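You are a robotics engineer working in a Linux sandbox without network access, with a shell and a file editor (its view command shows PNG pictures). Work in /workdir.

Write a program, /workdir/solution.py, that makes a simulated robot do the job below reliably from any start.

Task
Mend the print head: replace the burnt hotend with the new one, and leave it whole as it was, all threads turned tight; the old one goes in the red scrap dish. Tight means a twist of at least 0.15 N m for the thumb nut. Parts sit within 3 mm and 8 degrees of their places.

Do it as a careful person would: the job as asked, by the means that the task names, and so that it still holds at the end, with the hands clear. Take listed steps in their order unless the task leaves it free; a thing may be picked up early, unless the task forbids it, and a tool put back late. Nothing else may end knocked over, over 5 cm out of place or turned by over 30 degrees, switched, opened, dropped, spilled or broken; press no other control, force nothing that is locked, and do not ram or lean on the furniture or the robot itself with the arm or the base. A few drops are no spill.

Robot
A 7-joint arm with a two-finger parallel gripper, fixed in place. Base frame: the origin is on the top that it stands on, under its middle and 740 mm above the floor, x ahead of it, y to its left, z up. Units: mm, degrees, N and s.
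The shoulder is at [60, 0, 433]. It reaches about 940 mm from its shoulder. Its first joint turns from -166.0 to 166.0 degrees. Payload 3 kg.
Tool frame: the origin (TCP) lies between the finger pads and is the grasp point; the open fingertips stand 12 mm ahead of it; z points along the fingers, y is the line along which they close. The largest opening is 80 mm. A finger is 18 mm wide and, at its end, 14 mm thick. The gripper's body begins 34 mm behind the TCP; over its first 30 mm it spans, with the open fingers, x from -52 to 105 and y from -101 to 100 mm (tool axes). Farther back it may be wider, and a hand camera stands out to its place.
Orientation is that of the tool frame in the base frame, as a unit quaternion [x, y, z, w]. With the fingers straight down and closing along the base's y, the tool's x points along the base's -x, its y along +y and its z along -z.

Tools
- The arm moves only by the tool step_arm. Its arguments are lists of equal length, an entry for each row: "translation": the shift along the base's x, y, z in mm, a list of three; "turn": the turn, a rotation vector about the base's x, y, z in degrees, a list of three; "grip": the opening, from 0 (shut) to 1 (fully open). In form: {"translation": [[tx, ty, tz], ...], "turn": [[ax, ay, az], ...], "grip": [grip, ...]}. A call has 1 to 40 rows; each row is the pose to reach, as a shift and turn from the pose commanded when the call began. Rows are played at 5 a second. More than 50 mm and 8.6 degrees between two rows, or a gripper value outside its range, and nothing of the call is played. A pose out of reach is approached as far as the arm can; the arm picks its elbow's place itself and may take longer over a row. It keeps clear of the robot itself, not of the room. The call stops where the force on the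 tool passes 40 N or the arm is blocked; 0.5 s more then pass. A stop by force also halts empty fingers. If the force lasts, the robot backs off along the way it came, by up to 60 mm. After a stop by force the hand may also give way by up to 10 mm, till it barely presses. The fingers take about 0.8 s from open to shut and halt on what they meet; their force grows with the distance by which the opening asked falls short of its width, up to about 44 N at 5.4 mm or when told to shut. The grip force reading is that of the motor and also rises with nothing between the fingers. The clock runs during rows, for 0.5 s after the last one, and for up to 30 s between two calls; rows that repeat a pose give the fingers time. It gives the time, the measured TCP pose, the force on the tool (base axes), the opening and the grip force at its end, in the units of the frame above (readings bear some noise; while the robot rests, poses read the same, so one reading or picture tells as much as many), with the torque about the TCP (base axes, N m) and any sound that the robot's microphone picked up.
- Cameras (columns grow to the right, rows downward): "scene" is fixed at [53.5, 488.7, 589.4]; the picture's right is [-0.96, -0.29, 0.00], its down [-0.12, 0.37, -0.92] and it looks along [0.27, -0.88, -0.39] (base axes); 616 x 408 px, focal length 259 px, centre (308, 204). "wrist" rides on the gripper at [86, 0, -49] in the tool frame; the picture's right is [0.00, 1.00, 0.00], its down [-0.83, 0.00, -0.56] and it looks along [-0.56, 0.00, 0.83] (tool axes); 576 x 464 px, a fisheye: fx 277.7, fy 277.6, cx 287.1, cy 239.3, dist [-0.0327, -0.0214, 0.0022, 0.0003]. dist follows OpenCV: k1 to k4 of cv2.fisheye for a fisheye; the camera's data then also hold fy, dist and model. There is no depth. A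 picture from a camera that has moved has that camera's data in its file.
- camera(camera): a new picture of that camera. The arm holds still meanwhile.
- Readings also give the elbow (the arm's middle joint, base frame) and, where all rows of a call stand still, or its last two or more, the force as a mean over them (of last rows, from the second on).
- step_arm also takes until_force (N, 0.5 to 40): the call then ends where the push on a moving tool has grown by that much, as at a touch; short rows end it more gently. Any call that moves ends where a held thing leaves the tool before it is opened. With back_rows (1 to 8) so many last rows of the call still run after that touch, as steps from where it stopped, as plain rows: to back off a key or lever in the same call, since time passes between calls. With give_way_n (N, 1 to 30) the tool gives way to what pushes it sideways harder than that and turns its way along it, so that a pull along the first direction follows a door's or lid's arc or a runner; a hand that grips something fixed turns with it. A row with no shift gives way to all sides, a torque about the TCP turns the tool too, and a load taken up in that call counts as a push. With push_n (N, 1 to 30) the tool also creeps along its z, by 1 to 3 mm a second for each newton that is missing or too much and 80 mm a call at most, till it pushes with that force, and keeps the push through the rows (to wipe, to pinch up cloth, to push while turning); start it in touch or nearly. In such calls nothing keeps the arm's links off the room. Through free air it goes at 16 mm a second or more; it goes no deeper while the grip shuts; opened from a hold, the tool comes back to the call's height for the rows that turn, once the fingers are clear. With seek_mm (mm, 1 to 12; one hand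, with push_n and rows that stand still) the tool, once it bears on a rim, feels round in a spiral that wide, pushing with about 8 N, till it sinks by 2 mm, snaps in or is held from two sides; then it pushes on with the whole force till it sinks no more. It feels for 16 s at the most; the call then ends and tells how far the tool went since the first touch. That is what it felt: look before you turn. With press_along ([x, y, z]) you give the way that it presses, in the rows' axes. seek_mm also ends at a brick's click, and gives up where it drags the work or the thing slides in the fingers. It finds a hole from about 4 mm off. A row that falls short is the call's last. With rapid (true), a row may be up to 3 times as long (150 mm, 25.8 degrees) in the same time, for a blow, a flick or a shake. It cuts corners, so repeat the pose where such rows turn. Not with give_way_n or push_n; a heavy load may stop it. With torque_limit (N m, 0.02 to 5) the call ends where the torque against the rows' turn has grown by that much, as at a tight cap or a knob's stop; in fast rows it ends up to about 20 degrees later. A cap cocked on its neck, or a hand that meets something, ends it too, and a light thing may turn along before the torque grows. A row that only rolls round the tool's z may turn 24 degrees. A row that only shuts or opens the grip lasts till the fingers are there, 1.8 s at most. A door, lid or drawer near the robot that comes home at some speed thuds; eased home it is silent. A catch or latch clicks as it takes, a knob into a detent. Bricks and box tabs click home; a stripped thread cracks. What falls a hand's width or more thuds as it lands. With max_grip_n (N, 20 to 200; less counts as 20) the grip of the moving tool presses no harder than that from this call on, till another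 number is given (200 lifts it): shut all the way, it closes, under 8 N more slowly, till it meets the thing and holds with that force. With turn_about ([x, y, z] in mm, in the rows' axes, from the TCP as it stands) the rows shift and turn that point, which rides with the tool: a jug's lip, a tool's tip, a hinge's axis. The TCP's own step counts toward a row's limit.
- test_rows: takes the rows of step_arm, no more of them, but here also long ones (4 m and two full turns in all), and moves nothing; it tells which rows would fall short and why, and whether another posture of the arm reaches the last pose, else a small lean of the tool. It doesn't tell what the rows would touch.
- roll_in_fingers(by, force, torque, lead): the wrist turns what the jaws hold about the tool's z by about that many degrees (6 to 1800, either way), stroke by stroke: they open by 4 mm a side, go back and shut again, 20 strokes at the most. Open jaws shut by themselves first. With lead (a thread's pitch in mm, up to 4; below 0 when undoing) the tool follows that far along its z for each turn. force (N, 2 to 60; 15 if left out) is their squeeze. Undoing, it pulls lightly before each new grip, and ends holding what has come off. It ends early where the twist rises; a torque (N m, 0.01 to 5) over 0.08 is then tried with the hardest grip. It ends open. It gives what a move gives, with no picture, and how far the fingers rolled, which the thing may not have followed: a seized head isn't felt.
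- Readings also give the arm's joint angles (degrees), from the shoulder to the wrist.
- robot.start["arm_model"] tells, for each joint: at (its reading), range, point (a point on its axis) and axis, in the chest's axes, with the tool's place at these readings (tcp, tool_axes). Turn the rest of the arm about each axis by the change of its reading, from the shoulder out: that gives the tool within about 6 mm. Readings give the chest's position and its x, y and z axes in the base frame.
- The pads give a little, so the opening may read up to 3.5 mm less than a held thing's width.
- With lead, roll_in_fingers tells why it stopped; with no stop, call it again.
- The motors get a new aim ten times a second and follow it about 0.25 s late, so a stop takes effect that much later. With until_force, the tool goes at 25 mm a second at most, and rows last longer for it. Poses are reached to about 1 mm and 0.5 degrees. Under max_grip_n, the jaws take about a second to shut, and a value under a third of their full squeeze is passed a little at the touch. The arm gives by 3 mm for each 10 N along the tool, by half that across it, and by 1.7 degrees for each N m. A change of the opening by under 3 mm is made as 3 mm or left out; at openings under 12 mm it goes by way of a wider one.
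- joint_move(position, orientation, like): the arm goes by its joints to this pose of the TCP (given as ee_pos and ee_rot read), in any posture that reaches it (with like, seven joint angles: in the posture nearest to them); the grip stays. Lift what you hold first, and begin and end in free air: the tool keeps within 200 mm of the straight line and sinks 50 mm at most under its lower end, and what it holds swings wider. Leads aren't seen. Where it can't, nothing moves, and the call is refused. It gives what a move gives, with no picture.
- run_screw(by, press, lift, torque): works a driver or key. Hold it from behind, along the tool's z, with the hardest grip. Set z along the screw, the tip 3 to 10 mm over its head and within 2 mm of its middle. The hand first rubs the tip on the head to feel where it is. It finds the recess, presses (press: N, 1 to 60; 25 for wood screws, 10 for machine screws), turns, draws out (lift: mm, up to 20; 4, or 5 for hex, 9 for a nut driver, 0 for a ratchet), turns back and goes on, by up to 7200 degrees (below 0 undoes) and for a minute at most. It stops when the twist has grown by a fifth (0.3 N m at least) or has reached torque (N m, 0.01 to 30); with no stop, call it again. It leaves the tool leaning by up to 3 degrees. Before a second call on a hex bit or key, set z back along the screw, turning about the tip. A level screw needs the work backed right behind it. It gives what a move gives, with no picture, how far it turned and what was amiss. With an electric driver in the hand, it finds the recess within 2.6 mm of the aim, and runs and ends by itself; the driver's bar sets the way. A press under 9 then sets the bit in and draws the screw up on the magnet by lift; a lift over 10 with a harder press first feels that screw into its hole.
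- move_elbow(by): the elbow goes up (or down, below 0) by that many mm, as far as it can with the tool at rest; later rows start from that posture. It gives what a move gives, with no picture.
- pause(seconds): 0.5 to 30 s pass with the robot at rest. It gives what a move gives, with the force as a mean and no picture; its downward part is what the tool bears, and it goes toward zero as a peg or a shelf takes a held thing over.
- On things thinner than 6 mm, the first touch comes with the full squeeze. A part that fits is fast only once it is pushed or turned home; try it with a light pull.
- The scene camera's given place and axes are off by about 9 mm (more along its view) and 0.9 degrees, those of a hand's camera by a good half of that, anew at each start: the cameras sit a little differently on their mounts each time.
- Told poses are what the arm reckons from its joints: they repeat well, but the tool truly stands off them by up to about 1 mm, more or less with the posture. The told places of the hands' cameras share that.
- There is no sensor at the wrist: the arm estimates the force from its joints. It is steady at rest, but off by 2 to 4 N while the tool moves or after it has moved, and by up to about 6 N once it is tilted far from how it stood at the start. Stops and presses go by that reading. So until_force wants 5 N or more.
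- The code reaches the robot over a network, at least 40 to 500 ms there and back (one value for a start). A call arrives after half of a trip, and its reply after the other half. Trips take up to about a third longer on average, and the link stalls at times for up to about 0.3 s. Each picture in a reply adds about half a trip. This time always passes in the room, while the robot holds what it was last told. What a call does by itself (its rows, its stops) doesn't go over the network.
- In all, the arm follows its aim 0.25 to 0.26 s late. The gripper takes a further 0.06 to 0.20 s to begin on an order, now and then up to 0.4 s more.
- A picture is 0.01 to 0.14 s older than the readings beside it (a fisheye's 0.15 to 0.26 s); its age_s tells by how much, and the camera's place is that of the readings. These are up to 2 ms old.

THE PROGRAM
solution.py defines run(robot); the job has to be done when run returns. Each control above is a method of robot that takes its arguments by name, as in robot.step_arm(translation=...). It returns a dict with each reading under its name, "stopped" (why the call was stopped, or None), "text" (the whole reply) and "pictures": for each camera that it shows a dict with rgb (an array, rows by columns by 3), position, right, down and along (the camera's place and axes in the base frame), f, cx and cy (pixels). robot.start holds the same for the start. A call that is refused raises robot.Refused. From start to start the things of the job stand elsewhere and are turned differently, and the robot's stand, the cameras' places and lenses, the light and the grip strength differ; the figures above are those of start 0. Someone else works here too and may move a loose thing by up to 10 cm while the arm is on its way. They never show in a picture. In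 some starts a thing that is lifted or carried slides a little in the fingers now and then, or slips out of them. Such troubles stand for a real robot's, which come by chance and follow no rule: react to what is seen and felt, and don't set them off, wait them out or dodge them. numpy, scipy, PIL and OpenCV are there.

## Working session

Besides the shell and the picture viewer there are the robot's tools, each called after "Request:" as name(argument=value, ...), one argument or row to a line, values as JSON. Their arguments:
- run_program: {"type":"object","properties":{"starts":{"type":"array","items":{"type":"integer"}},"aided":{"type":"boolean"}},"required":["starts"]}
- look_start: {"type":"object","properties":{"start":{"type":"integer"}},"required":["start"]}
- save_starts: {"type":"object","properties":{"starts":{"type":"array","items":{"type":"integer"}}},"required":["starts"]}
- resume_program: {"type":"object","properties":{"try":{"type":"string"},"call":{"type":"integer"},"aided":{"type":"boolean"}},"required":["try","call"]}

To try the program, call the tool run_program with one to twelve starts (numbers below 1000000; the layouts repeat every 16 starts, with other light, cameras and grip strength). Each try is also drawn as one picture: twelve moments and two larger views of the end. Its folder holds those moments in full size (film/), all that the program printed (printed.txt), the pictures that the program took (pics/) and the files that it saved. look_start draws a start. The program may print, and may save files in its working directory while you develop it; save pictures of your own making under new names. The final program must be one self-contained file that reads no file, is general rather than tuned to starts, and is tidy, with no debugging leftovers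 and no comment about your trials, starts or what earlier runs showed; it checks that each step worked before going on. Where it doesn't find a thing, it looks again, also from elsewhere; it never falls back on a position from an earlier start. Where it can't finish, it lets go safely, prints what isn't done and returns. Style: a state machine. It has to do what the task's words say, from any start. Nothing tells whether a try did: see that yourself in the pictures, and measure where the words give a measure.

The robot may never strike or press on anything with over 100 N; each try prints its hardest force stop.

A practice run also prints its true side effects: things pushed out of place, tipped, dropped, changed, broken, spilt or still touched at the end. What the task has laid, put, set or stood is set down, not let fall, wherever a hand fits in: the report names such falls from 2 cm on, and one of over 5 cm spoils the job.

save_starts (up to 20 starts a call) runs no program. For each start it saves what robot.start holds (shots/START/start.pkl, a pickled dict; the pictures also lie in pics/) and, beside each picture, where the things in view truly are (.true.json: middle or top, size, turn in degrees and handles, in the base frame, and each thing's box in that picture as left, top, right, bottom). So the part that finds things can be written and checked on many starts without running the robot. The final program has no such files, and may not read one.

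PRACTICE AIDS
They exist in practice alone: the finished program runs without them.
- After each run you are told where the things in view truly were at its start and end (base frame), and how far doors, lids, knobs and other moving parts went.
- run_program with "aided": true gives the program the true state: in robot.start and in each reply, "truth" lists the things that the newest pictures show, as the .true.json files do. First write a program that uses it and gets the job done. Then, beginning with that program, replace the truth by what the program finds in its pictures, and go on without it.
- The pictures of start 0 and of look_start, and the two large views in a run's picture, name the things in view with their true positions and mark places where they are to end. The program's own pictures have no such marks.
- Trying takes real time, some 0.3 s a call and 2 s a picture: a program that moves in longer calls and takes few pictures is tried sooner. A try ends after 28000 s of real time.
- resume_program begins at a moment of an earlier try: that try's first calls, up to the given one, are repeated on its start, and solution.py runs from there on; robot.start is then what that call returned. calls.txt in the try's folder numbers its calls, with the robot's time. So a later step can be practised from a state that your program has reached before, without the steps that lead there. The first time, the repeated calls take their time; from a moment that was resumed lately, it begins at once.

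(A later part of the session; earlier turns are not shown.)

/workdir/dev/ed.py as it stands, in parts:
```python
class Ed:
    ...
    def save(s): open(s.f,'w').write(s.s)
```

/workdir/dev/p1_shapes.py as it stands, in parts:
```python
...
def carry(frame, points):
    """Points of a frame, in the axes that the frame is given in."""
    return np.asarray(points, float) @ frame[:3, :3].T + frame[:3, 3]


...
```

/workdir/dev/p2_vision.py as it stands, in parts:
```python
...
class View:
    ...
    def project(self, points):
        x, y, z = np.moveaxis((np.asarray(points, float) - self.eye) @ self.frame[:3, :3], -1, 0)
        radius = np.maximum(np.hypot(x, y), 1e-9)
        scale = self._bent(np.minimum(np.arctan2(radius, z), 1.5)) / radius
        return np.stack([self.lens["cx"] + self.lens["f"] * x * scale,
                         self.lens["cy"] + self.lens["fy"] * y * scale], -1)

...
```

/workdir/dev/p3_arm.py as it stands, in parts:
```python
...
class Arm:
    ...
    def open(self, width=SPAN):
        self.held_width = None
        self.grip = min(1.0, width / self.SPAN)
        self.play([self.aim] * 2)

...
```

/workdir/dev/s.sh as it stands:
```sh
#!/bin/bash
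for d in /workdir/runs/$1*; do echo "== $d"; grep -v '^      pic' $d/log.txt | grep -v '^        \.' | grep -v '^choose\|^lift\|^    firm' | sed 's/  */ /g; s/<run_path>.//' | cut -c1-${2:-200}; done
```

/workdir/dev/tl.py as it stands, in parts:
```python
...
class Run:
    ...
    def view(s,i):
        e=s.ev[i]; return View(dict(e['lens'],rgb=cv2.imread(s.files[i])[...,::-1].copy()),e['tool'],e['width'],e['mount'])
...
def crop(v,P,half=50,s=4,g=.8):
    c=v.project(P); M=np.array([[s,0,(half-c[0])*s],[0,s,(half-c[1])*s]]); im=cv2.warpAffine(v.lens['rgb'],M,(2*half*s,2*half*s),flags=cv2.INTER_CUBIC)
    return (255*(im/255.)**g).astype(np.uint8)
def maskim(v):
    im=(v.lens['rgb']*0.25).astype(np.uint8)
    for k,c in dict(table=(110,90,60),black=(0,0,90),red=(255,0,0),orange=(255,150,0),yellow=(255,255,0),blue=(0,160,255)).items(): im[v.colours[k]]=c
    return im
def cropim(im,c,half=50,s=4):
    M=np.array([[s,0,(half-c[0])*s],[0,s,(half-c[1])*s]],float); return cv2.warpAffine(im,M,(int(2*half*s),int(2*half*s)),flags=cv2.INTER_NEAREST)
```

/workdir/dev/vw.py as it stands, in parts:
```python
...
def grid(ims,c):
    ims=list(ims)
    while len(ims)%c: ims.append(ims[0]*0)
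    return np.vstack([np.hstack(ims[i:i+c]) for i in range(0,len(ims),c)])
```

```bash
cd /workdir/dev; ./s.sh 029_start4 170 | head -230
```

```text
== /workdir/runs/029_start4
find_head call 0 t 0.0
measure_head call 4 t 4.1
 head [216.88 632.21 0. -0. -0. 45.02] mount [ 0.08 -1.8 10.17 -0.29 0.4 0.41] [0.66 0.72 0.57 0.72 0.54]
survey call 19 t 22.1
 sight scrap dish [161.69 -22.33 -0.2 -0. 0. 11.67] 0.39 0.95 
 sight new hotend NONE
 sight new hotend NONE
 sight new hotend [ 16.02 86.06 -0.05 0. 0. -110.96] 0.71 0.79 
take_off fan duct call 19 t 22.1
 seat fan duct [ 0.09 -0.06 -0.47 0.25 0.06 0.11] 0.52 0.7 
 gripped fan duct [-0.23 0.14 0.2 0.11 0.04 -0.05] 40.8 [ 1.9 -0.5 0.3]
park fan duct call 28 t 40.1
 held fan duct [ 0.62 0.02 -0.46 0.37 0.21 -0.25] vs usual [ 0.62 0.02 -0.46 0.37 0.21 -0.25] 0.6 0.83 
 down [ 0.62 -119.51 -0.37 0.45 0.06 -15.11]
take_off thumb nut call 34 t 53.5
 seat thumb nut [-0.02 0.54 -0.17 0.34 0.05 0.01] 0.68 0.88 
 gripped thumb nut [ -0.49 -0.05 8.4 -0.15 -0.07 157.15] 22.7 [ 0.4 -1.1 -1.7]
park thumb nut call 54 t 253.9
 held thumb nut [ 0.45 0.62 0.11 -0.22 -0.01 15.11] vs usual [ 0.45 0.62 -5.39 -0.22 -0.01 15.11] 0.7 0.9 
 down [ -79.5 -119.16 -1.7 -0.03 0.16 15.06]
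take_off clamp call 61 t 271.2
 seat clamp [-0.4 0.12 -0.6 0.08 -0.15 0.02] 0.75 0.63 
 gripped clamp [-0.37 0.1 0.5 0.05 0.11 0.16] 15.4 [ 0.6 -1.1 0.3]
park clamp call 70 t 285.5
 held clamp [ 0.28 -0.19 -2.32 0.1 -0.12 -0.34] vs usual [ 0.28 -0.19 -2.32 0.1 -0.12 -0.34] 0.9 0.97 
 down [ 81.09 -159.91 -0.73 0.32 0.06 14.74]
take_off burnt hotend call 76 t 300.0
 gripped burnt hotend [ 0.04 0.38 0.1 0.05 -0.11 -0.05] 20.8 [ 0.7 -0.1 0.1]
discard burnt hotend call 84 t 315.1
DROP burnt hotend at [ 93. -11. 130.] out
TROUBLE Trouble: it has slipped out of the fingers (test)
recover burnt hotend call 86 t 319.5
 dropped at [130.17 -23.64 40. -15.12 -0.16 8.24]
locate burnt hotend call 88 t 322.0
 sight scrap dish [163.32 -26.25 -0.06 0. -0. 11.63] 0.44 0.95 
pick_up new hotend call 91 t 325.1
 sight new hotend [ 15.46 86.73 -0.2 0. 0. -110.64] 0.61 0.84 
 sight new hotend [ 15.86 86.55 -0.2 0. 0. -110.21] 0.47 0.76 
 gripped new hotend [ 0.34 -0.02 -0.19 -0.38 -0.24 -0.05] 67.2 [ 0.3 -1.3 0.4]
insert new hotend call 103 t 349.5
TROUBLE Trouble: it has to be taken anew
recover new hotend call 103 t 349.5
park new hotend call 105 t 352.2
 held new hotend [-0.48 1.4 0.21 0.32 0.05 -0.37] vs usual [ 0.19 6.13 -0.31 11. 10.66 -89.79] 0.67 0.68 
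 down [-159.18 -118.98 -0.1 -0.01 -0.3 -60.33]
pick_up new hotend call 111 t 368.4
 sight new hotend [-160.37 -118.76 -0.05 0. 0. -60.28] 0.68 0.8 
 sight new hotend [-160.44 -119.3 -0.33 -0. 0. -60.38] 0.75 0.83 
 gripped new hotend [ 0.04 -0.1 0. -0. 0. 0.16] 20.5 [ 1.5 -1. -0.4]
insert new hotend call 124 t 393.9
 held new hotend [ 0.28 0.24 -0.17 0.02 0.05 -0.35] vs usual [ 0.41 0.21 -0.01 0.15 0.23 -0.18] 0.68 0.61 
DROP new hotend at [ 8. -34. 130.] out
TROUBLE Trouble: it has slipped out of the fingers (test)
recover new hotend call 130 t 404.9
 dropped at [ 29.18 -135.96 39.99 -24.38 0.34 16.67]
locate new hotend call 132 t 407.5
 sight new hotend [177.51 -67.61 0.07 0. -0. 102.24] 0.28 1.0 | askew [125.93 -40.51 40.64 18.4 20.03 175.38] 0.09 0.98 
pick_up new hotend call 137 t 414.1
 sight new hotend [ 15.28 -103.8 -0.04 0. 0. -50.61] 0.86 0.66 
shove new hotend call 140 t 429.7
 shove [ 15.28 -103.8 -0.04 0. 0. -50.61] [ 58.74 -107.23 15.96 -109.58 142.8 0.01] [-120.74 32.35 0. ]
TROUBLE Trouble: it was hemmed in, and has been pushed
recover new hotend call 146 t 451.6
locate new hotend call 147 t 453.1
 sight new hotend [-61.87 -98.5 0.4 0. -0. 58.68] 0.54 0.84 | askew [-59.23 -96.68 -3.44 4.24 -8.54 57.38] 0.51 0.82 
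pick_up new hotend call 153 t 460.5
 sight new hotend [-61.59 -98.08 -0.25 0. -0. 58.35] 0.72 0.86 
shove new hotend call 156 t 473.2
 shove [-61.59 -98.08 -0.25 0. -0. 58.35] [-87.46 -54.37 15.75 -46.59 173.87 0.01] [ 62.5 -108.25 -0. ]
TROUBLE Trouble: it was hemmed in, and has been pushed
recover new hotend call 162 t 495.1
locate new hotend call 163 t 496.7
 sight new hotend [ -2.08 -162.92 0.29 0. -0. 161.72] 0.64 0.87 | askew [129.65 -50.44 44.32 -16.42 13.76 136.18] 0.19 0.97 
pick_up new hotend call 169 t 504.1
 sight new hotend [ -2.6 -162.3 -0.28 0. -0.01 161.63] 0.72 0.87 
 sight new hotend [ -2.26 -163.15 -0.23 0. -0. 161.77] 0.74 0.93 
TROUBLE Trouble: the fingers have met something on their way
recover new hotend call 178 t 531.4
pick_up new hotend call 179 t 533.0
 sight new hotend [ -2.24 -162.44 -0.16 0. -0.01 161.96] 0.76 0.91 
 sight new hotend [ -2.22 -162.73 -0.28 0. -0. 161.78] 0.75 0.93 
TROUBLE Trouble: the fingers have met something on their way
recover new hotend call 188 t 548.2
pick_up new hotend call 189 t 549.8
 sight new hotend [ -2.14 -161.51 -0.21 0. -0. 161.96] 0.74 0.9 
shove new hotend call 193 t 553.3
 shove [ -2.14 -161.51 -0.21 0. -0. 161.96] [ 40.26 -146. 21.79 -155.88 90. 0. ] [-90.93 -52.5 -0. ]
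TROUBLE Trouble: it was hemmed in, and has been pushed
recover new hotend call 199 t 573.7
locate new hotend call 200 t 575.2
 sight new hotend [ -77.46 -188.59 -0.49 -0. -0.01 110.79] 0.71 0.82 | askew [ -78.91 -184.16 0.35 23.95 -17.16 108.65] 0.71 0.82 
pick_up new hotend call 206 t 582.4
 sight new hotend [ -77.07 -188.65 -0.23 0. -0. 110.58] 0.76 0.85 
 sight new hotend [ -77.23 -188.62 -0.13 0. -0. 110.5 ] 0.71 0.78 
 gripped new hotend [ 0.05 0.13 -0.1 -0. -0. -0. ] 20.8 [ 1.4 -0.7 -0.3]
insert new hotend call 218 t 617.1
 held new hotend [ 0.23 0.37 -0.24 -0.1 0.03 -0.19] vs usual [ 0.37 0.31 0.04 -0.14 0.19 -0.01] 0.51 0.58 
DROP new hotend at [ 7. -13. 130.] out
TROUBLE Trouble: it has slipped out of the fingers (test)
recover new hotend call 224 t 629.5
 dropped at [ 52.09 -134.63 39.99 -17.54 0.1 -14.77]
locate new hotend call 226 t 632.3
 sight new hotend [140.11 -38.24 62.08 144.31 -21.52 -46.96] 0.09 0.95 askew won; lying [ 175.7 -21.22 0.03 0. 0. -122.22] 0.06 0.57 UNSURE
pick_up new hotend call 231 t 638.7
 sight new hotend [136.93 15.83 0.01 0. -0. 101.62] 0.32 0.78 | askew [139.97 -27.84 58.92 145.06 -13.66 -50.42] 0.15 0.95 
shove new hotend call 234 t 648.5
TROUBLE Trouble: the fingers have no room to get at it
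recover new hotend call 234 t 648.5
locate new hotend call 235 t 656.0
 sight new hotend [153.78 -56.88 -0.08 0. 0. -33.3 ] 0.19 0.9 | askew [125.42 -36.09 45.57 43.48 36.63 -12.2 ] 0.23 0.88 
pick_up new hotend call 242 t 670.5
 sight new hotend [111.87 12.95 0.01 0. 0. -42.69] 0.19 0.99 
shove new hotend call 245 t 684.5
TROUBLE Trouble: the fingers have no room to get at it
recover new hotend call 245 t 684.5
locate new hotend call 246 t 691.2
 sight new hotend [117.73 -7.83 0.01 0. 0. -72.68] 0.04 0.98 | askew [126.84 -26.31 53.68 130.43 -1.34 41.37] 0.22 0.91 
pick_up new hotend call 251 t 697.1
 sight new hotend [114.77 -9.87 -0. 0. 0. -70.75] 0.02 1.0 
shove new hotend call 254 t 710.1
TROUBLE Trouble: the fingers have no room to get at it
recover new hotend call 254 t 710.1
locate new hotend call 255 t 719.1
 sight new hotend [194.73 -46.14 -0. 0. -0. 101.99] 0.1 0.81 | askew [141.47 -46.97 48.98 35.69 -50.23 -23.41] 0.17 0.95 
pick_up new hotend call 260 t 726.4
 sight new hotend [125.26 -15.62 0. 0. -0.01 137.9 ] 0.06 1.0 
shove new hotend call 263 t 742.4
TROUBLE Trouble: the fingers have no room to get at it
recover new hotend call 263 t 742.4
locate new hotend call 264 t 754.2
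 sight new hotend [122.65 -39.28 46.53 46.75 33.29 148.25] 0.15 0.95 askew won; lying [151.37 -69.23 -0.04 0. -0. 91.41] 0.07 0.74 UNSURE
pick_up new hotend call 269 t 760.1
 sight new hotend [ 163.73 9.87 -0.02 0. 0. -168.27] 0.09 1.0 | askew [122.77 -39.2 46.54 46.75 33.28 148.24] 0.04 0.95 
shove new hotend call 272 t 776.1
TROUBLE Trouble: the fingers have no room to get at it
recover new hotend call 272 t 776.1
locate new hotend call 273 t 783.9
 sight new hotend [127.49 -25.02 62.73 140.12 14.59 -31.16] 0.26 0.98 askew won; lying [166.85 22.5 0.01 0. -0. 93.8 ] 0.1 0.88 
pick_up new hotend call 281 t 794.8
 sight new hotend [180.22 -72.08 0. 0. -0. 99.84] 0.22 0.85 | askew [137.78 -28.32 61.94 140.33 6.61 -30.34] 0.09 0.95 
shove new hotend call 284 t 810.4
TROUBLE Trouble: the fingers have no room to get at it
recover new hotend call 284 t 810.4
locate new hotend call 285 t 818.9
 sight new hotend [152.13 -68.62 -0. 0. -0. 91.4 ] 0.08 0.91 | askew [125.66 -46.96 53.62 74.59 44.37 145.58] 0.08 0.98 
pick_up new hotend call 291 t 830.7
 sight new hotend [156.47 -68.98 -0.01 0. -0. 89.57] 0.12 0.95 
shove new hotend call 294 t 844.4
TROUBLE Trouble: the fingers have no room to get at it
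recover new hotend call 294 t 844.4
locate new hotend call 295 t 852.7
 sight new hotend [ 131.27 -47.42 50.17 -29.04 -45.07 -170.96] 0.08 0.97 askew won; lying [-91.02 41.05 0. 0. -0. 100.49] 0.21 0.52 UNSURE
pick_up new hotend call 300 t 857.9
 sight new hotend [179.23 12.18 0.02 0. -0. 138.4 ] 0.09 1.0 | askew [ 130.11 -45.55 50.37 -31.12 -40.55 -171.53] 0.07 0.97 
shove new hotend call 303 t 869.8
TROUBLE Trouble: the fingers have no room to get at it
recover new hotend call 303 t 869.8
locate new hotend call 304 t 876.1
 sight new hotend [ -36.26 -1.81 38.62 -28.82 -28.52 -100.1 ] 0.7 0.82 askew won; lying NONE
pick_up new hotend call 313 t 886.3
 sight new hotend [-37.15 -3.16 36.4 -33.86 -30.32 -99.08] 0.75 0.92 askew won; lying NONE
 sight new hotend [-37.12 -2.97 36.43 -33.82 -30.3 -99.32] 0.6 0.86 askew won; lying [183.12 -45.72 0. 0. -0. 130.41] 0.31 0.75 
 gripped new hotend [-0.05 -0.03 -0.08 -0.08 -0.06 0.06] 67.2 [ 0.8 -0.7 1. ]
insert new hotend call 324 t 913.4
TROUBLE Trouble: it has to be taken anew
recover new hotend call 324 t 913.4
park new hotend call 326 t 916.4
 held new hotend [ 0.22 0.93 -0.12 0.28 0.03 -0.3 ] vs usual [ 0.45 -4.58 1.61 -30.66 -31.45 -86.06] 0.62 0.79 
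 down [-158.41 -122.93 2.23 -9.25 -17.19 -59.43]
pick_up new hotend call 332 t 930.9
 sight new hotend [-160.54 -124.14 -0.15 0. 0. -58.28] 0.67 0.77 
 sight new hotend [-160.41 -124.97 -0.21 0. 0. -58.53] 0.77 0.82 
 gripped new hotend [ 0.02 -0.1 -0. 0. -0. -0. ] 20.5 [ 0.8 -1.4 -0.4]
insert new hotend call 345 t 958.2
 held new hotend [ 0.64 0.38 -0.2 0.01 0.01 -0.11] vs usual [ 0.37 0.31 0.01 -0.07 -0.08 0.03] 0.68 0.61 
 tried [-0. -0. 0. -0.] -> [-0.63 0.14 3.12 0.08] [ 1. 0.1 -0.3]
 walls [ 1.13 -0.08 1.34] [ 0.22 1.27 2.92 -0.23 -0.28 0.08]
 seated new hotend [ 0.42 0.67 -0.69 -0.12 -0.23 0.08] from goal [ 0.42 0.67 -0.69 -0.12 -0.23 0.08] [ 0.7 -1.2 2.7]
verify new hotend call 360 t 983.0
 checked new hotend [ 0.49 -0.18 -0.57 0.04 0. 0.06] 0.67 0.9 
pick_up clamp call 368 t 991.5
 sight clamp [ 80.54 -160.81 -0.34 0. 0. 15. ] 0.81 0.92 
 sight clamp [ 80.45 -160.43 -0.47 0. 0. 14.69] 0.65 0.92 
 gripped clamp [ 0. 0. -0. 0. -0. -0.] 15.4 [ 1.1 -2.4 0.2]
insert clamp call 380 t 1013.5
 held clamp [ 0.14 -1.21 -0.27 -0. -0.16 -0.26] vs usual [-0.18 -0.69 -0.63 0.2 -0.27 -0.14] 0.67 0.96 
DROP clamp at [ 19. -32. 130.] in
TROUBLE Trouble: it has slipped out of the fingers (test)
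recover clamp call 387 t 1025.6
 dropped at [-0.12 23.06 40. 0.26 -0.42 -0.02]
locate clamp call 389 t 1028.5
 sight clamp [ 6.96 -113.13 20.75 -12.55 137.49 -35.57] 0.76 0.54 askew won; lying [ 15.12 -118.18 -0.41 0.01 0. 0.01] 0.57 0.46 UNSURE
pick_up clamp call 394 t 1035.3
 sight clamp [ 11.85 -120.93 23.47 19.36 139.68 -11.07] 0.44 0.8 askew won; lying [ 25.03 -137.03 27.88 -42.28 82.61 42.29] 0.14 0.42 UNSURE
shove clamp call 397 t 1044.8
TROUBLE Trouble: the fingers have no room to get at it
recover clamp call 397 t 1044.8
locate clamp call 398 t 1063.3
 sight clamp [ 15.26 -118.32 9.04 -177.44 1.83 -3. ] 0.82 0.33 askew won; lying [ 4.8 -117.67 27.92 84.27 58.2 -84.26] 0.16 0.45 UNSURE
pick_up clamp call 403 t 1068.5
 sight clamp [ 14.95 -118.56 9.84 0.64 -175.01 -3.3 ] 0.84 0.45 askew won; lying [ 26.63 -134.26 27.89 -63.04 73.05 63.05] 0.23 0.48 UNSURE
shove clamp call 406 t 1078.4
TROUBLE Trouble: the fingers have no room to get at it
recover clamp call 406 t 1078.4
locate clamp call 407 t 1084.8
 sight clamp [ 21.2 -116.98 16.89 138.15 21.44 -36.71] 0.45 0.68 askew won; lying [ 5.91 -128.01 27.85 -63.1 73.02 63.11] 0.2 0.47 UNSURE
pick_up clamp call 412 t 1090.8
 sight clamp [ 2.33 -128.59 27.9 -60.97 74.21 60.98] 0.34 0.57 | askew [ 21.52 -116.65 16.92 22.09 -142.63 47.69] 0.31 0.26 UNSURE
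shove clamp call 415 t 1097.6
TROUBLE Trouble: the fingers have no room to get at it
recover clamp call 415 t 1097.6
locate clamp call 416 t 1115.3
 sight clamp [ 15.52 -117.82 -1.26 -2.85 -3.57 178.77] 0.92 0.32 askew won; lying [ 1.27 -126.15 27.91 -51.59 78.86 51.6 ] 0.21 0.47 UNSURE
pick_up clamp call 421 t 1120.6
 sight clamp [ 14.07 -118.03 -0.73 1.54 5.16 0.46] 0.85 0.44 askew won; lying [ 26.73 -134.3 27.9 -62.87 73.15 62.88] 0.24 0.48 UNSURE
shove clamp call 424 t 1128.1
TROUBLE Trouble: the fingers have no room to get at it
recover clamp call 424 t 1128.1
locate clamp call 425 t 1133.4
 sight clamp [ 14.05 -122.73 1.93 -6.47 -59.38 -167.9 ] 0.54 0.37 UNSURE askew won; lying [ 4.42 -127.77 27.89 -62.86 73.16 62.87] 0.21 0.45 UNSURE
 sight clamp [ 20.5 -109.51 18.27 83.7 18.12 -43.82] 0.32 0.54 askew won; lying [ 11.65 -120.8 27.86 -1.99 89.98 2. ] 0.23 0.34 UNSURE
pick_up clamp call 432 t 1148.5
 sight clamp [ 3.72 -127.82 27.9 -62.76 73.21 62.77] 0.34 0.6 | askew [ 20.41 -109.71 18.29 83.7 18.04 -43.89] 0.33 0.26 UNSURE
shove clamp call 435 t 1157.8
TROUBLE Trouble: the fingers have no room to get at it
recover clamp call 435 t 1157.8
locate clamp call 436 t 1175.8
 sight clamp [ 25.38 -118.39 8.81 -165.87 -18.29 62.37] 0.65 0.26 askew won; lying [ 1.35 -128.32 27.9 -64.58 72.16 64.59] 0.27 0.47 UNSURE
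pick_up clamp call 441 t 1181.0
```

```bash
cd /workdir/dev; cat > /tmp/a.py <<'E'
exec(open('/workdir/dev/tl.py').read())
r=Run('029_start4')
for i,e in enumerate(r.ev):
    if e['call'] in range(132,145) or e['call'] in range(169,180) or e['call'] in range(389,425): print(i,e['call'],e['state'],e['part'])
idx=[i for i,e in enumerate(r.ev) if e['call'] in (139,152,171,192,393,396,402,405,420,423)]
print(idx)
E
python /tmp/a.py; cat vw.py
```

```text
19 135 locate new hotend
20 137 locate new hotend
21 140 pick_up new hotend
26 169 locate new hotend
27 172 pick_up new hotend
28 175 pick_up new hotend
77 392 locate clamp
78 394 locate clamp
79 397 pick_up clamp
80 401 locate clamp
81 403 locate clamp
82 406 pick_up clamp
83 410 locate clamp
84 412 locate clamp
85 415 pick_up clamp
86 419 locate clamp
87 421 locate clamp
88 424 pick_up clamp
[]
import numpy as np, cv2, pickle, sys
def proj(pic,P):
    P=np.asarray(P,float)-pic['position']
    x=P@pic['right']; y=P@pic['down']; z=P@pic['along']
    if pic.get('model')=='fisheye':
        r=np.hypot(x,y); th=np.arctan2(r,z); k=pic['dist']; t2=th*th
        td=th*(1+t2*(k[0]+t2*(k[1]+t2*(k[2]+t2*k[3]))))/np.maximum(r,1e-9)
        return np.stack([pic['cx']+pic['f']*x*td,pic['cy']+pic['fy']*y*td],-1)
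    return np.stack([pic['cx']+pic['f']*x/z,pic['cy']+pic['f']*y/z],-1)
def plane(pic,o,ex,ey,w,h,s):
    u,v=np.meshgrid((np.arange(int(w*s))+.5)/s-w/2,h/2-(np.arange(int(h*s))+.5)/s)
    P=np.array(o,float)+u[...,None]*np.array(ex)+v[...,None]*np.array(ey)
    m=proj(pic,P).astype(np.float32)
    return cv2.remap(pic['rgb'],m[...,0],m[...,1],cv2.INTER_CUBIC)
def zoom(pic,P,half=110,s=4,gamma=1):
    u,v=proj(pic,P)
    M=np.array([[s,0,(half-u)*s],[0,s,(half-v)*s]])
    im=cv2.warpAffine(pic['rgb'],M,(2*half*s,2*half*s),flags=cv2.INTER_CUBIC)
    return (255*(im/255.)**gamma).astype(np.uint8)
def load(f): return pickle.load(open(f,'rb'))
def save(n,im): cv2.imwrite(f'/workdir/view/{n}.png',np.ascontiguousarray(im[...,::-1]))
def grid(ims,c):
    ims=list(ims)
    while len(ims)%c: ims.append(ims[0]*0)
    return np.vstack([np.hstack(ims[i:i+c]) for i in range(0,len(ims),c)])
```

```bash
cd /workdir/dev; cat > /tmp/a.py <<'E'
exec(open('/workdir/dev/tl.py').read())
r=Run('029_start4')
ims=[]
for i,p in ((21,(15,-104,10)),(28,(-2,-162,10)),(78,(15,-118,10)),(79,(15,-118,10)),(82,(15,-118,10)),(88,(15,-118,10))):
    v=r.view(i); P=carry(r.ev[i]['head'],p)
    ims+=[crop(v,P,100,2),cropim(maskim(v),v.project(P),100,2)]
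save('a',grid(ims,4))
E
python /tmp/a.py
```

```text
(no output)
```

View /workdir/view/a.png

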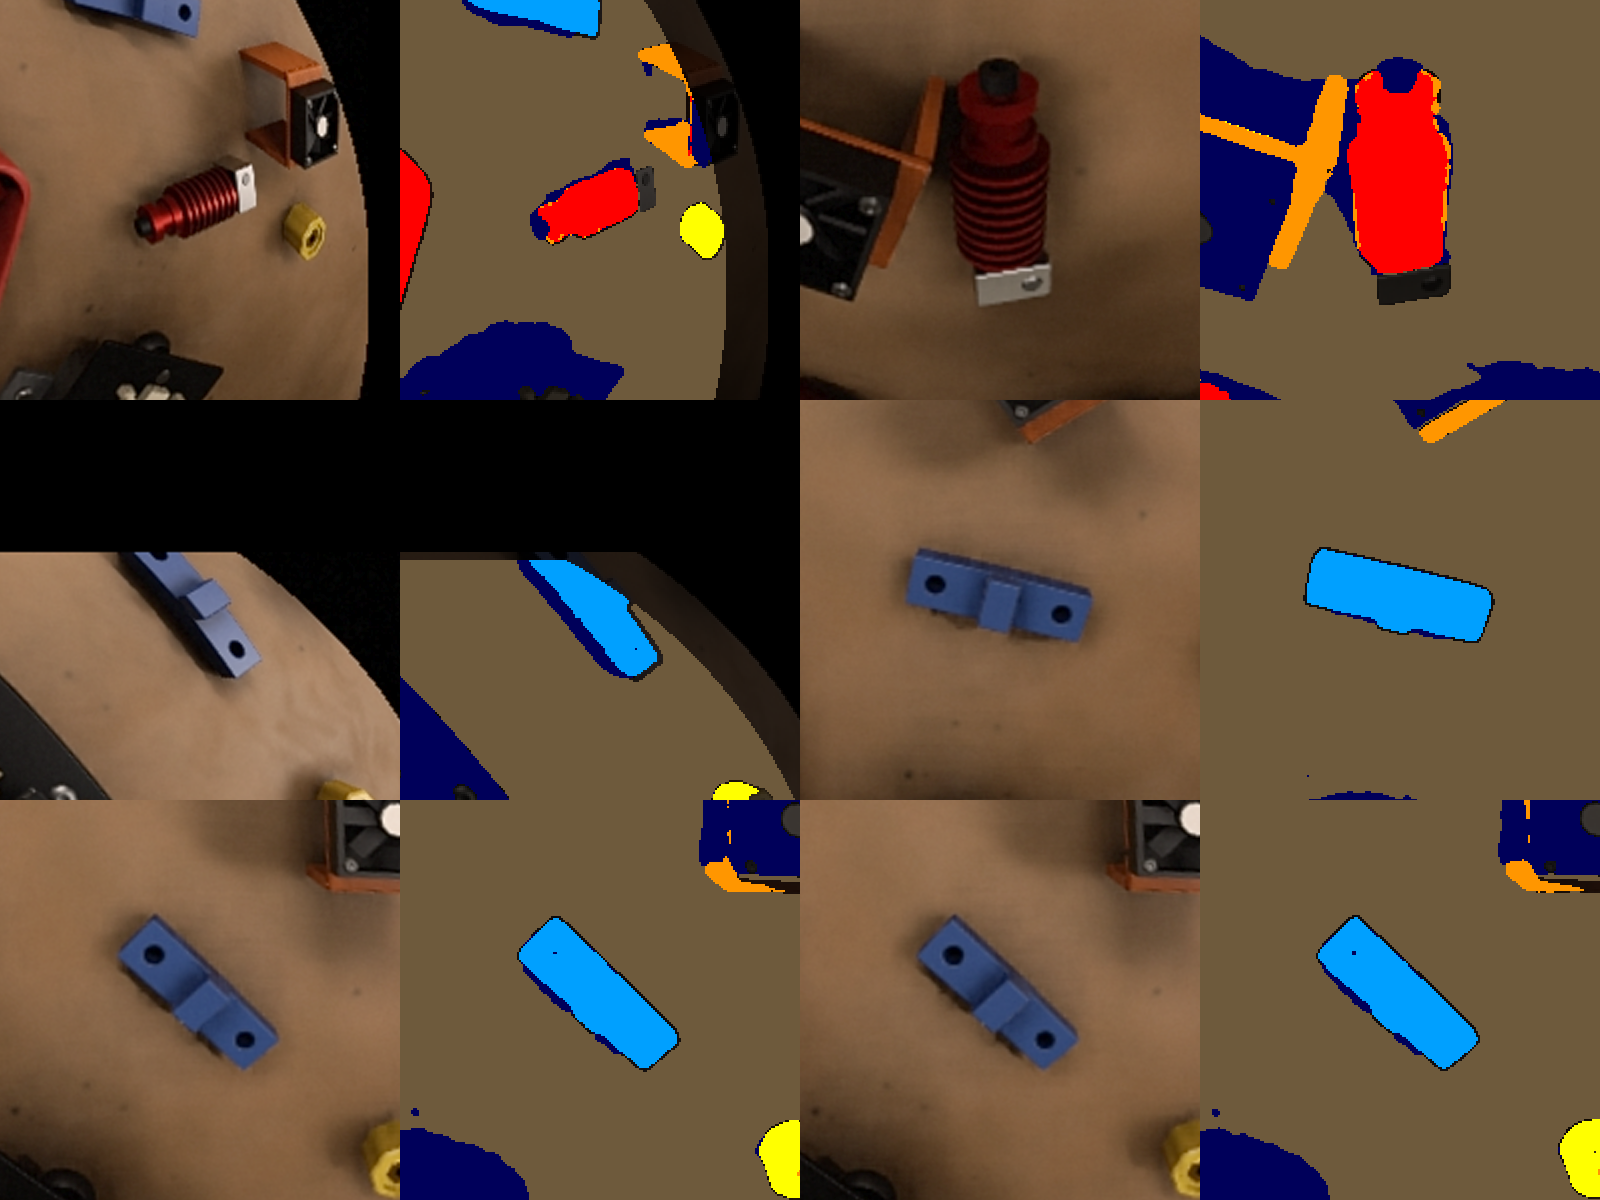

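```bash
cd /workdir/dev; ./s.sh 029_start6 150 | sed -n 20,150p
```

```text
take_off clamp call 57 t 259.9
 seat clamp [-0.12 -0.18 -0.69 -0.02 0.05 0.07] 0.65 0.61 
 gripped clamp [-0.01 -0.06 0.2 -0.04 -0.1 -0.06] 15.6 [-0.4 0.4 -0.6]
park clamp call 66 t 275.4
 held clamp [ 1.94 -0.52 -1.92 -0.19 -0.9 -0.36] vs usual [ 1.94 -0.52 -1.92 -0.19 -0.9 -0.36] 0.57 0.85 
 down [ 82.97 -159.43 -1.63 0.19 -0.9 14.55]
take_off burnt hotend call 72 t 291.1
 gripped burnt hotend [ 0.33 0.26 -0. 0.06 0.15 -0.01] 20.6 [-0.9 0. -0.2]
discard burnt hotend call 80 t 307.5
DROP burnt hotend at [ 37. -3. 130.] out
TROUBLE Trouble: it has slipped out of the fingers (test)
recover burnt hotend call 82 t 312.1
 dropped at [131.42 -25.43 39.99 -20.83 -0.15 14.59]
locate burnt hotend call 84 t 315.1
 sight scrap dish [134.84 -18.9 -0.14 -0. 0. 16.71] 0.34 0.94 
 sight burnt hotend [ 128.05 -104.62 -0.26 -0.01 0.01 -109. ] 0.64 0.64 | askew [ 134.49 -105.11 -4.83 30.03 -26.22 -101.12] 0.33 0.69 
pick_up burnt hotend call 91 t 324.1
 sight burnt hotend [ 128.03 -104.91 -0.13 0. 0. -108.75] 0.6 0.67 
shove burnt hotend call 94 t 335.4
 shove [ 128.03 -104.91 -0.13 0. 0. -108.75] [ 77.03 -98.57 15.87 -109.58 142.8 0.01] [111.08 -29.76 -0. ]
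TROUBLE Trouble: the fingers have met something on their way
recover burnt hotend call 98 t 350.6
pick_up burnt hotend call 99 t 352.3
 sight burnt hotend [ 128.69 -104.07 -0.13 0. 0. -108.04] 0.53 0.66 
shove burnt hotend call 103 t 356.8
 shove [ 128.69 -104.07 -0.13 0. 0. -108.04] [ 78.64 -111.43 15.87 -127.28 127.28 0.01] [125. 0. -0.]
TROUBLE Trouble: it was hemmed in, and has been pushed
recover burnt hotend call 109 t 379.5
locate burnt hotend call 110 t 381.2
 sight scrap dish [135.25 -19.22 -0.17 -0. 0. 16.65] 0.36 0.95 
 sight burnt hotend [234.92 -79.77 -0.03 0. 0. -53.88] 0.59 0.69 | askew [240.54 -72.46 -2.38 26.79 28.02 125.49] 0.33 0.72 
pick_up burnt hotend call 118 t 392.7
 sight burnt hotend [234.84 -79.44 -0.1 0. 0. -53.91] 0.58 0.71 
 sight burnt hotend [235.12 -79.66 -0.23 0. 0. -54.58] 0.53 0.68 
 gripped burnt hotend [ 0.1 0.02 0. 0. 0. -0. ] 67.2 [ 0.7 -0.1 -1.5]
discard burnt hotend call 130 t 427.0
 sight scrap dish [136.02 -18.92 -0.22 -0. 0. 16.72] 0.35 0.96 
 held burnt hotend [-0.26 1.29 -0.73 0.3 -1.9 -0.52] vs usual [ 0.23 2.81 -1.85 -0.9 -1.69 -90.63] 0.52 0.63 
 sight scrap dish [135.95 -20.52 -0. 0.01 0.01 16.49] 0.35 0.96 
 down [ 136.86 -18.84 3.15 -1.12 -1.49 -105.88]
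locate burnt hotend call 138 t 446.0
 sight scrap dish [135.74 -17.86 -0.17 0.01 0. 16.69] 0.26 0.94 
pick_up new hotend call 142 t 449.7
 sight new hotend [-109.05 -12.67 -0.16 0.01 -0. 156.41] 0.69 0.82 
 sight new hotend [-109.25 -13.25 -0.09 0. -0.01 156.15] 0.64 0.88 
 gripped new hotend [-0. -0. 0.1 -0. 0. -0. ] 20.8 [-1.4 -0.8 -0.6]
insert new hotend call 153 t 475.0
TROUBLE Trouble: it has to be taken anew
recover new hotend call 153 t 475.0
park new hotend call 155 t 478.2
 held new hotend [-0.34 -0.42 0.16 0.05 -0.02 0.12] vs usual [ 0.15 6.86 -0.93 0.12 0.03 -179.68] 0.46 0.86 
 down [ 1.6 -200.93 0.16 -0.26 0.24 60.09]
pick_up new hotend call 161 t 494.4
 sight new hotend [ 1.73 -200.51 -0.21 0. -0. 59.9 ] 0.68 0.79 
 sight new hotend [ 1.39 -200.58 -0.52 -0. -0. 59.61] 0.64 0.76 
 gripped new hotend [-0.02 -0.1 0.1 -0. -0. -0. ] 20.6 [-0.6 -0.6 -1.2]
insert new hotend call 173 t 523.3
 held new hotend [-0.06 0.11 -0.25 -0.06 -0.01 -0.04] vs usual [ 0.06 0.02 -0.35 -0.15 0.23 -0.3 ] 0.58 0.67 
DROP new hotend at [ -1. -16. 130.] out
TROUBLE Trouble: it has slipped out of the fingers (test)
recover new hotend call 179 t 535.5
 dropped at [ -6.89 -129.31 39.99 -0.43 0.22 16.05]
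locate new hotend call 181 t 538.5
 sight new hotend [-65.04 -48.24 0.69 -0. 0. -0.16] 0.42 0.71 | askew [-73.5 -36.2 3.3 67.46 40.03 156.4 ] 0.25 0.79 
pick_up new hotend call 186 t 544.9
 sight new hotend [-64.98 -47.72 -0.03 0. 0. -0.08] 0.57 0.78 
 sight new hotend [-64.83 -47.78 -0.05 0. 0. -0.14] 0.49 0.76 
 gripped new hotend [-0.07 -0.07 -0.1 0. -0. 0. ] 20.8 [ 0.1 0.5 -1.4]
insert new hotend call 197 t 579.7
 held new hotend [-0.07 0.51 0.18 -0.02 -0.01 -0.24] vs usual [-0.52 10.49 -1.08 -0.12 -0.06 -0.37] 0.48 0.62 
TROUBLE Trouble: it has to be taken anew
recover new hotend call 200 t 584.0
park new hotend call 202 t 587.8
 held new hotend [ 0.11 -0.05 0.11 0.02 -0.01 0.04] vs usual [-0.41 10.44 -0.97 -0.1 -0.07 -0.33] 0.47 0.59 
 down [ 0.66 -200.54 -0.07 -0.06 -0.16 -15.42]
pick_up new hotend call 208 t 603.7
 sight new hotend [ -0.6 -201.43 -0.11 0. 0. -15.42] 0.65 0.8 
 sight new hotend [ -0.34 -201.63 -0.16 -0. 0. -15.66] 0.58 0.76 
 gripped new hotend [-0.03 0.14 -0.1 0. 0. 0.16] 20.8 [-0.2 -0.5 -0.9]
insert new hotend call 220 t 627.9
 held new hotend [-0.41 0.31 0.13 0.01 -0.02 -0.12] vs usual [-0.59 0.87 -0.02 0.23 -0.16 -0.28] 0.41 0.66 
DROP new hotend at [-39. -62. 130.] in
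TROUBLE Trouble: it has slipped out of the fingers (test)
recover new hotend call 227 t 643.0
 dropped at [-0.61 1.05 40. 0.05 0.27 -0.03]
locate new hotend call 229 t 646.0
 sight new hotend [ 11.14 -82.02 0.26 0. 0. -61.62] 0.6 0.82 | askew [ 19.56 -89.37 1.49 -12.09 -66.65 -61.8 ] 0.44 0.8 
pick_up new hotend call 234 t 652.9
 sight new hotend [ 10.81 -81.82 -0.06 0. 0. -62.33] 0.59 0.8 
shove new hotend call 237 t 666.3
 shove [ 10.81 -81.82 -0.06 0. 0. -62.33] [ 56.03 -93.13 15.94 -109.58 142.8 0.01] [-120.74 32.35 -0. ]
TROUBLE Trouble: it was hemmed in, and has been pushed
recover new hotend call 243 t 687.8
locate new hotend call 244 t 689.5
 sight new hotend [-88.28 -72.74 -0.29 -0. -0. 23.77] 0.52 0.79 | askew [-87.31 -72.5 -1.11 0.31 -6.09 23.7 ] 0.56 0.8 
pick_up new hotend call 250 t 697.8
 sight new hotend [-88.73 -72.88 -0.15 0. 0. 23.45] 0.56 0.76 
 sight new hotend [-87.7 -74.27 -0.29 -0.01 -0. 23.64] 0.51 0.63 
 gripped new hotend [ 0.13 -0.06 0.1 -0. 0. 0. ] 20.8 [-1. -0.6 -2.3]
insert new hotend call 262 t 730.8
 held new hotend [-0.22 0.28 -0.06 -0.24 -0.01 -0.09] vs usual [-0.37 0.42 -0.36 -0.04 0.15 -0.17] 0.41 0.53 
 tried [ 0. 0. -0. 0.] -> [-0.61 -0.08 3.54 -0.13] [ 1. -0.6 -3.3]
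 walls [ 0.32 -0.89 0.25] [ 0.04 0.25 3.04 0. 0.04 -0.13]
 seated new hotend [ 0.13 -0.06 -0.06 0.15 -0.02 -0.13] from goal [ 0.13 -0.06 -0.06 0.15 -0.02 -0.13] [-0.4 -0.4 1.4]
verify new hotend call 276 t 755.7
 checked new hotend [ 0.41 -0.48 1.04 -0.53 -0.01 0.2 ] 0.42 0.75 
pick_up clamp call 284 t 765.2
 sight clamp [ 74.63 -166.02 -0.22 0. 0. 4.01] 0.73 0.85 
 sight clamp [ 74.09 -166.62 -0.46 0. 0.01 3.79] 0.65 0.85 
 gripped clamp [ 0.03 -0.01 0.1 -0.05 -0.1 -0. ] 15.6 [-0.8 -1.4 -1.4]
insert clamp call 297 t 790.7
 held clamp [ 1.82 0.07 -3.31 -0.19 -1.2 -0.33] vs usual [ 2.06 -0.48 -3.46 -0.23 -1.3 -0.23] 0.71 0.89 
TROUBLE Trouble: it has to be taken anew
recover clamp call 300 t 795.4
park clamp call 302 t 798.9
 held clamp [ 0.26 0.02 0.11 -0.04 0.16 0.35] vs usual [ 2.31 -0.46 -3.35 -0.27 -1.13 0.12] 0.8 0.82 
 down [ 81.06 -159.22 -1.96 -0.12 -1.16 15.03]
pick_up clamp call 308 t 814.6
 sight clamp [ 78.56 -159.5 -0.28 0. 0. 14.86] 0.78 0.86 
 sight clamp [ 78.21 -159.63 -0.26 0. 0. 14.6 ] 0.69 0.88 
 gripped clamp [ 0. -0. -0.1 -0. 0. 0. ] 15.6 [-0.8 -0.2 -1.3]
insert clamp call 320 t 837.1
 held clamp [ 0.69 -1. -0.44 -0.01 -0.23 -0.55] vs usual [ 0.93 -0.66 -0.79 -0.01 -0.23 -0.35] 0.58 0.86 
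DROP clamp at [ 42. -74. 130.] in
TROUBLE Trouble: it has slipped out of the fingers (test)
recover clamp call 327 t 850.4
 dropped at [ 0.28 23.59 40. 0.04 -0.12 -0.62]
locate clamp call 329 t 853.6
 sight clamp [ 22.47 -74.14 7.85 23.36 114.62 114.62] 0.49 0.57 | askew [ 21.92 -74.11 7. -88.78 21.84 -14.93] 0.54 0.57 
pick_up clamp call 334 t 861.1
 sight clamp [ 22.7 -74.02 7.76 -88.75 17.49 -17.49] 0.78 0.87 
```

```bash
cd /workdir/dev; ./s.sh 029_start10 150 | sed -n 20,75p;  ./s.sh 029_start13 150 | sed -n 20,70p
```

```text
take_off clamp call 57 t 260.5
 seat clamp [ 0.05 0.14 -0.56 -0.03 -0.19 0.3 ] 0.73 0.63 
 gripped clamp [-0.02 -0.33 0. -0.31 0.13 0.3 ] 15.6 [-0.1 0.6 1. ]
park clamp call 66 t 275.1
 held clamp [ 0.21 -0.33 -0.77 0.01 0.05 -0.68] vs usual [ 0.21 -0.33 -0.77 0.01 0.05 -0.68] 0.75 0.95 
 down [ 80.89 -160.22 -0.98 0.11 0.01 14.48]
take_off burnt hotend call 72 t 290.3
 gripped burnt hotend [-0.18 0.02 0.11 -0.12 -0.3 0.24] 20.8 [0.1 1. 0.4]
discard burnt hotend call 80 t 305.8
DROP burnt hotend at [ 19. 0. 130.] out
TROUBLE Trouble: it has slipped out of the fingers (test)
recover burnt hotend call 82 t 310.3
 dropped at [130.39 -14.4 40. 19.94 -0.09 15.72]
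locate burnt hotend call 84 t 313.2
 sight scrap dish [150.87 -20.39 0.17 0.01 0. 14.22] 0.41 0.96 
 sight burnt hotend NONE
 sight burnt hotend [-90.66 -2.5 0.15 0. -0. 60.58] 0.39 0.46 UNSURE
 sight burnt hotend [ -12.91 -3. 43.63 3.16 -27.48 -106.82] 0.33 0.81 askew won; lying NONE
pick_up burnt hotend call 98 t 338.5
 sight burnt hotend [ -12.6 -4.02 43.48 3.17 -27.49 -106.78] 0.26 0.76 askew won; lying NONE
 sight burnt hotend [-19.81 -6.61 42.14 3.97 -2.63 -95.67] 0.27 0.82 askew won; lying NONE
 sight burnt hotend [ -15.54 -3.73 36.68 14.69 -18.42 -108.27] 0.27 0.76 askew won; lying NONE
 sight burnt hotend [ -7.34 -3.57 37.27 -3.47 -3.38 -105.56] 0.58 0.73 askew won; lying NONE
 sight burnt hotend [ -8.16 -3.19 37.23 -3.58 -3.3 -105.59] 0.44 0.6 askew won; lying NONE
 gripped burnt hotend [ 0. 0. -0. -0. 0. -0.] 67.2 [-0.1 0.5 0.7]
TROUBLE Trouble: it has slipped out of the fingers
recover burnt hotend call 122 t 385.7
 dropped at [ -8.73 -3.48 40. -3.58 -3.3 -105.59]
locate burnt hotend call 124 t 388.7
 sight scrap dish [151.18 -20.37 0.25 0.01 -0. 14.18] 0.43 0.96 
 sight burnt hotend [-123.69 -15.87 0.54 0.01 -0. 25.18] 0.69 0.74 | askew [-126.13 -17.31 1.43 -3.58 15.65 24.89] 0.68 0.76 
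pick_up burnt hotend call 131 t 397.7
 sight burnt hotend [-124.23 -16.59 -0.12 0.01 -0. 25.36] 0.71 0.86 
shove burnt hotend call 134 t 409.5
 shove [-124.23 -16.59 -0.12 0.01 -0. 25.36] [ -81.83 -27.04 15.88 -109.58 142.8 0.01] [-111.08 29.76 -0. ]
TROUBLE Trouble: it was hemmed in, and has been pushed
recover burnt hotend call 140 t 430.8
locate burnt hotend call 141 t 432.2
 sight scrap dish [151.06 -20. 0.22 0.01 -0. 14.21] 0.38 0.95 
 sight burnt hotend [-215.04 13.5 0.93 -0. 0. -14.84] 0.62 0.79 | askew [-215.01 13.18 1.29 -0.72 -0.46 -14.7 ] 0.63 0.79 
pick_up burnt hotend call 149 t 445.1
 sight burnt hotend [-35.43 85.57 -0.02 0. -0.01 129.85] 0.75 0.86 
shove burnt hotend call 152 t 455.8
TROUBLE Trouble: the fingers have no room to get at it
recover burnt hotend call 152 t 455.8
locate burnt hotend call 153 t 466.8
 sight scrap dish [150.7 -19.72 0.01 0. 0. 14.88] 0.38 0.96 
 sight burnt hotend [-33.54 86.79 0.78 0.01 0. 130.43] 0.57 0.83 | askew [-35.09 88.07 -0.58 17.86 6.89 130.04] 0.36 0.86 
pick_up burnt hotend call 160 t 476.7
 sight burnt hotend [-33.16 86.93 -0.06 0. -0.01 130.6 ] 0.68 0.87 
shove burnt hotend call 163 t 488.1
TROUBLE Trouble: the fingers have no room to get at it
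recover burnt hotend call 163 t 488.1
locate burnt hotend call 164 t 500.3
 sight scrap dish [151.59 -20.38 0.1 0. -0. 14.41] 0.33 0.96 
 sight burnt hotend [-32.57 87.23 -1.43 0. -0.01 130.7 ] 0.51 0.83 | askew [-33.3 86.68 0.65 0.31 -0.49 130.37] 0.58 0.83 
take_off clamp call 61 t 285.0
 seat clamp [ 0.02 0.43 -0.53 -0.04 -0.14 0.02] 0.77 0.64 
 gripped clamp [-0.15 0.16 -0.3 0.15 0.06 0.2 ] 15.4 [-1.8 0.3 1.9]
park clamp call 70 t 301.2
 held clamp [ 1.39 0.06 -0.79 -0.05 0.22 0.21] vs usual [ 1.39 0.06 -0.79 -0.05 0.22 0.21] 0.84 0.96 
 down [ -78.24 -118.64 -0.79 -0. -0.12 45.28]
take_off burnt hotend call 76 t 316.8
 gripped burnt hotend [ 0.18 -0.34 -0.09 -0.12 -0.3 -0. ] 20.7 [ 0.1 -0.3 0.7]
discard burnt hotend call 84 t 332.9
DROP burnt hotend at [ 93. -11. 130.] out
TROUBLE Trouble: it has slipped out of the fingers (test)
recover burnt hotend call 86 t 337.7
 dropped at [129.95 -17.22 40. 12.71 -0.01 13.91]
locate burnt hotend call 88 t 340.7
 sight scrap dish [164.38 52.75 0.03 0.01 0. 29.46] 0.54 0.95 
 sight burnt hotend [ 31.35 1.63 35.7 6.58 14.47 -71.69] 0.68 0.9 askew won; lying NONE
pick_up burnt hotend call 95 t 351.4
 sight burnt hotend [ 30.93 0.45 33.87 -0.17 6.34 -71.51] 0.73 0.8 askew won; lying NONE
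 sight burnt hotend [ 30.95 0.25 34.05 -0.09 6.26 -71.43] 0.52 0.77 askew won; lying NONE
 gripped burnt hotend [ 0.08 0.04 0.11 -0. -0. -0. ] 67.2 [-1.5 1.5 1.7]
discard burnt hotend call 106 t 379.7
 sight scrap dish [163.83 52.56 -0.25 0.01 -0. 29.44] 0.54 0.96 
TROUBLE Trouble: there is no room to put it down
recover burnt hotend call 108 t 382.1
discard burnt hotend call 110 t 389.2
 sight scrap dish [163.91 52.91 -0.11 0.01 0. 29.49] 0.55 0.96 
TROUBLE Trouble: there is no room to put it down
recover burnt hotend call 112 t 390.4
discard burnt hotend call 114 t 397.5
 sight scrap dish [163.71 52.84 -0.1 0.01 0. 29.44] 0.53 0.96 
TROUBLE Trouble: there is no room to put it down
recover burnt hotend call 116 t 398.7
discard burnt hotend call 118 t 405.6
 sight scrap dish [163.69 53.04 -0.09 0.01 0. 29.35] 0.54 0.96 
TROUBLE Trouble: there is no room to put it down
recover burnt hotend call 120 t 406.8
discard burnt hotend call 122 t 413.8
 sight scrap dish [163.71 52.95 -0.12 0.01 0. 29.44] 0.53 0.96 
TROUBLE Trouble: there is no room to put it down
recover burnt hotend call 124 t 415.2
discard burnt hotend call 126 t 422.4
 sight scrap dish [163.65 52.99 -0.12 0.01 0. 29.39] 0.54 0.96 
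TROUBLE Trouble: there is no room to put it down
recover burnt hotend call 128 t 423.6
discard burnt hotend call 130 t 430.7
 sight scrap dish [163.75 52.94 -0.09 0.01 0. 29.46] 0.54 0.96 
TROUBLE Trouble: there is no room to put it down
recover burnt hotend call 132 t 432.1
discard burnt hotend call 134 t 438.9
 sight scrap dish [163.75 52.68 -0.18 0.01 -0. 29.43] 0.55 0.95 
TROUBLE Trouble: there is no room to put it down
```

```bash
cd /workdir/dev; ls /workdir/runs/029_start10; cat /workdir/runs/029_start10/printed.txt | tail -5; ./s.sh 029_start10 150 | sed -n 1,12p; cat > /tmp/a.py <<'E'
exec(open('/workdir/dev/tl.py').read())
r=Run('029_start10')
ims=[]
for i,e in enumerate(r.ev):
    if 140<e['call']<161: print(i,e['call'],e['state']); ims.append(r.view(i).lens['rgb'])
r=Run('029_start6')
for i,e in enumerate(r.ev):
    if 256<e['call']<286: print(i,e['call'],e['state']); v=r.view(i); ims.append(cv2.resize(crop(v,carry(e['head'],(0,0,50)) if e['state']=='verify' else v.tool[:3,3],100,3),(576,464)))
save('a',grid(ims,4))
E
python /tmp/a.py
```

```text
calls.txt
events.pkl
film
film.png
log.txt
pics
printed.txt
saves.pkl
solution.py
Not done: the burnt hotend is not seen in its place.
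Not done: the new hotend is on the table.
Not done: the clamp is on the table.
Not done: the thumb nut is on the table.
Not done: the fan duct is on the table.
== /workdir/runs/029_start10
find_head call 0 t 0.0
measure_head call 4 t 5.2
 head [145.95 490.53 0. -0. -0. 44.84] mount [-3.39 -3.45 2.58 -0.1 -0.13 0.23] [0.66 0.69 0.58 0.71 0.59]
survey call 19 t 23.9
 sight scrap dish [149.1 -18.81 -0.19 -0. 0.01 14.02] 0.38 0.96 
 sight new hotend [-114.23 10.06 -0.02 0. -0. 68.17] 0.48 0.68 
take_off fan duct call 19 t 23.9
 seat fan duct [ 0.27 -0.41 -0.7 0.22 0.05 0.04] 0.55 0.72 
 gripped fan duct [-0.01 -0.07 0.2 0.02 0.26 0.14] 40.8 [-0.2 0.6 0.5]
park fan duct call 28 t 42.7
 held fan duct [ 0.16 -0.32 -0.77 0.34 -0.18 -0.12] vs usual [ 0.16 -0.32 -0.77 0.34 -0.18 -0.12] 0.63 0.79 
27 145 locate
28 147 locate
29 149 locate
30 152 pick_up
31 156 locate
32 158 locate
33 160 locate
47 265 insert
48 280 verify
49 284 verify
```

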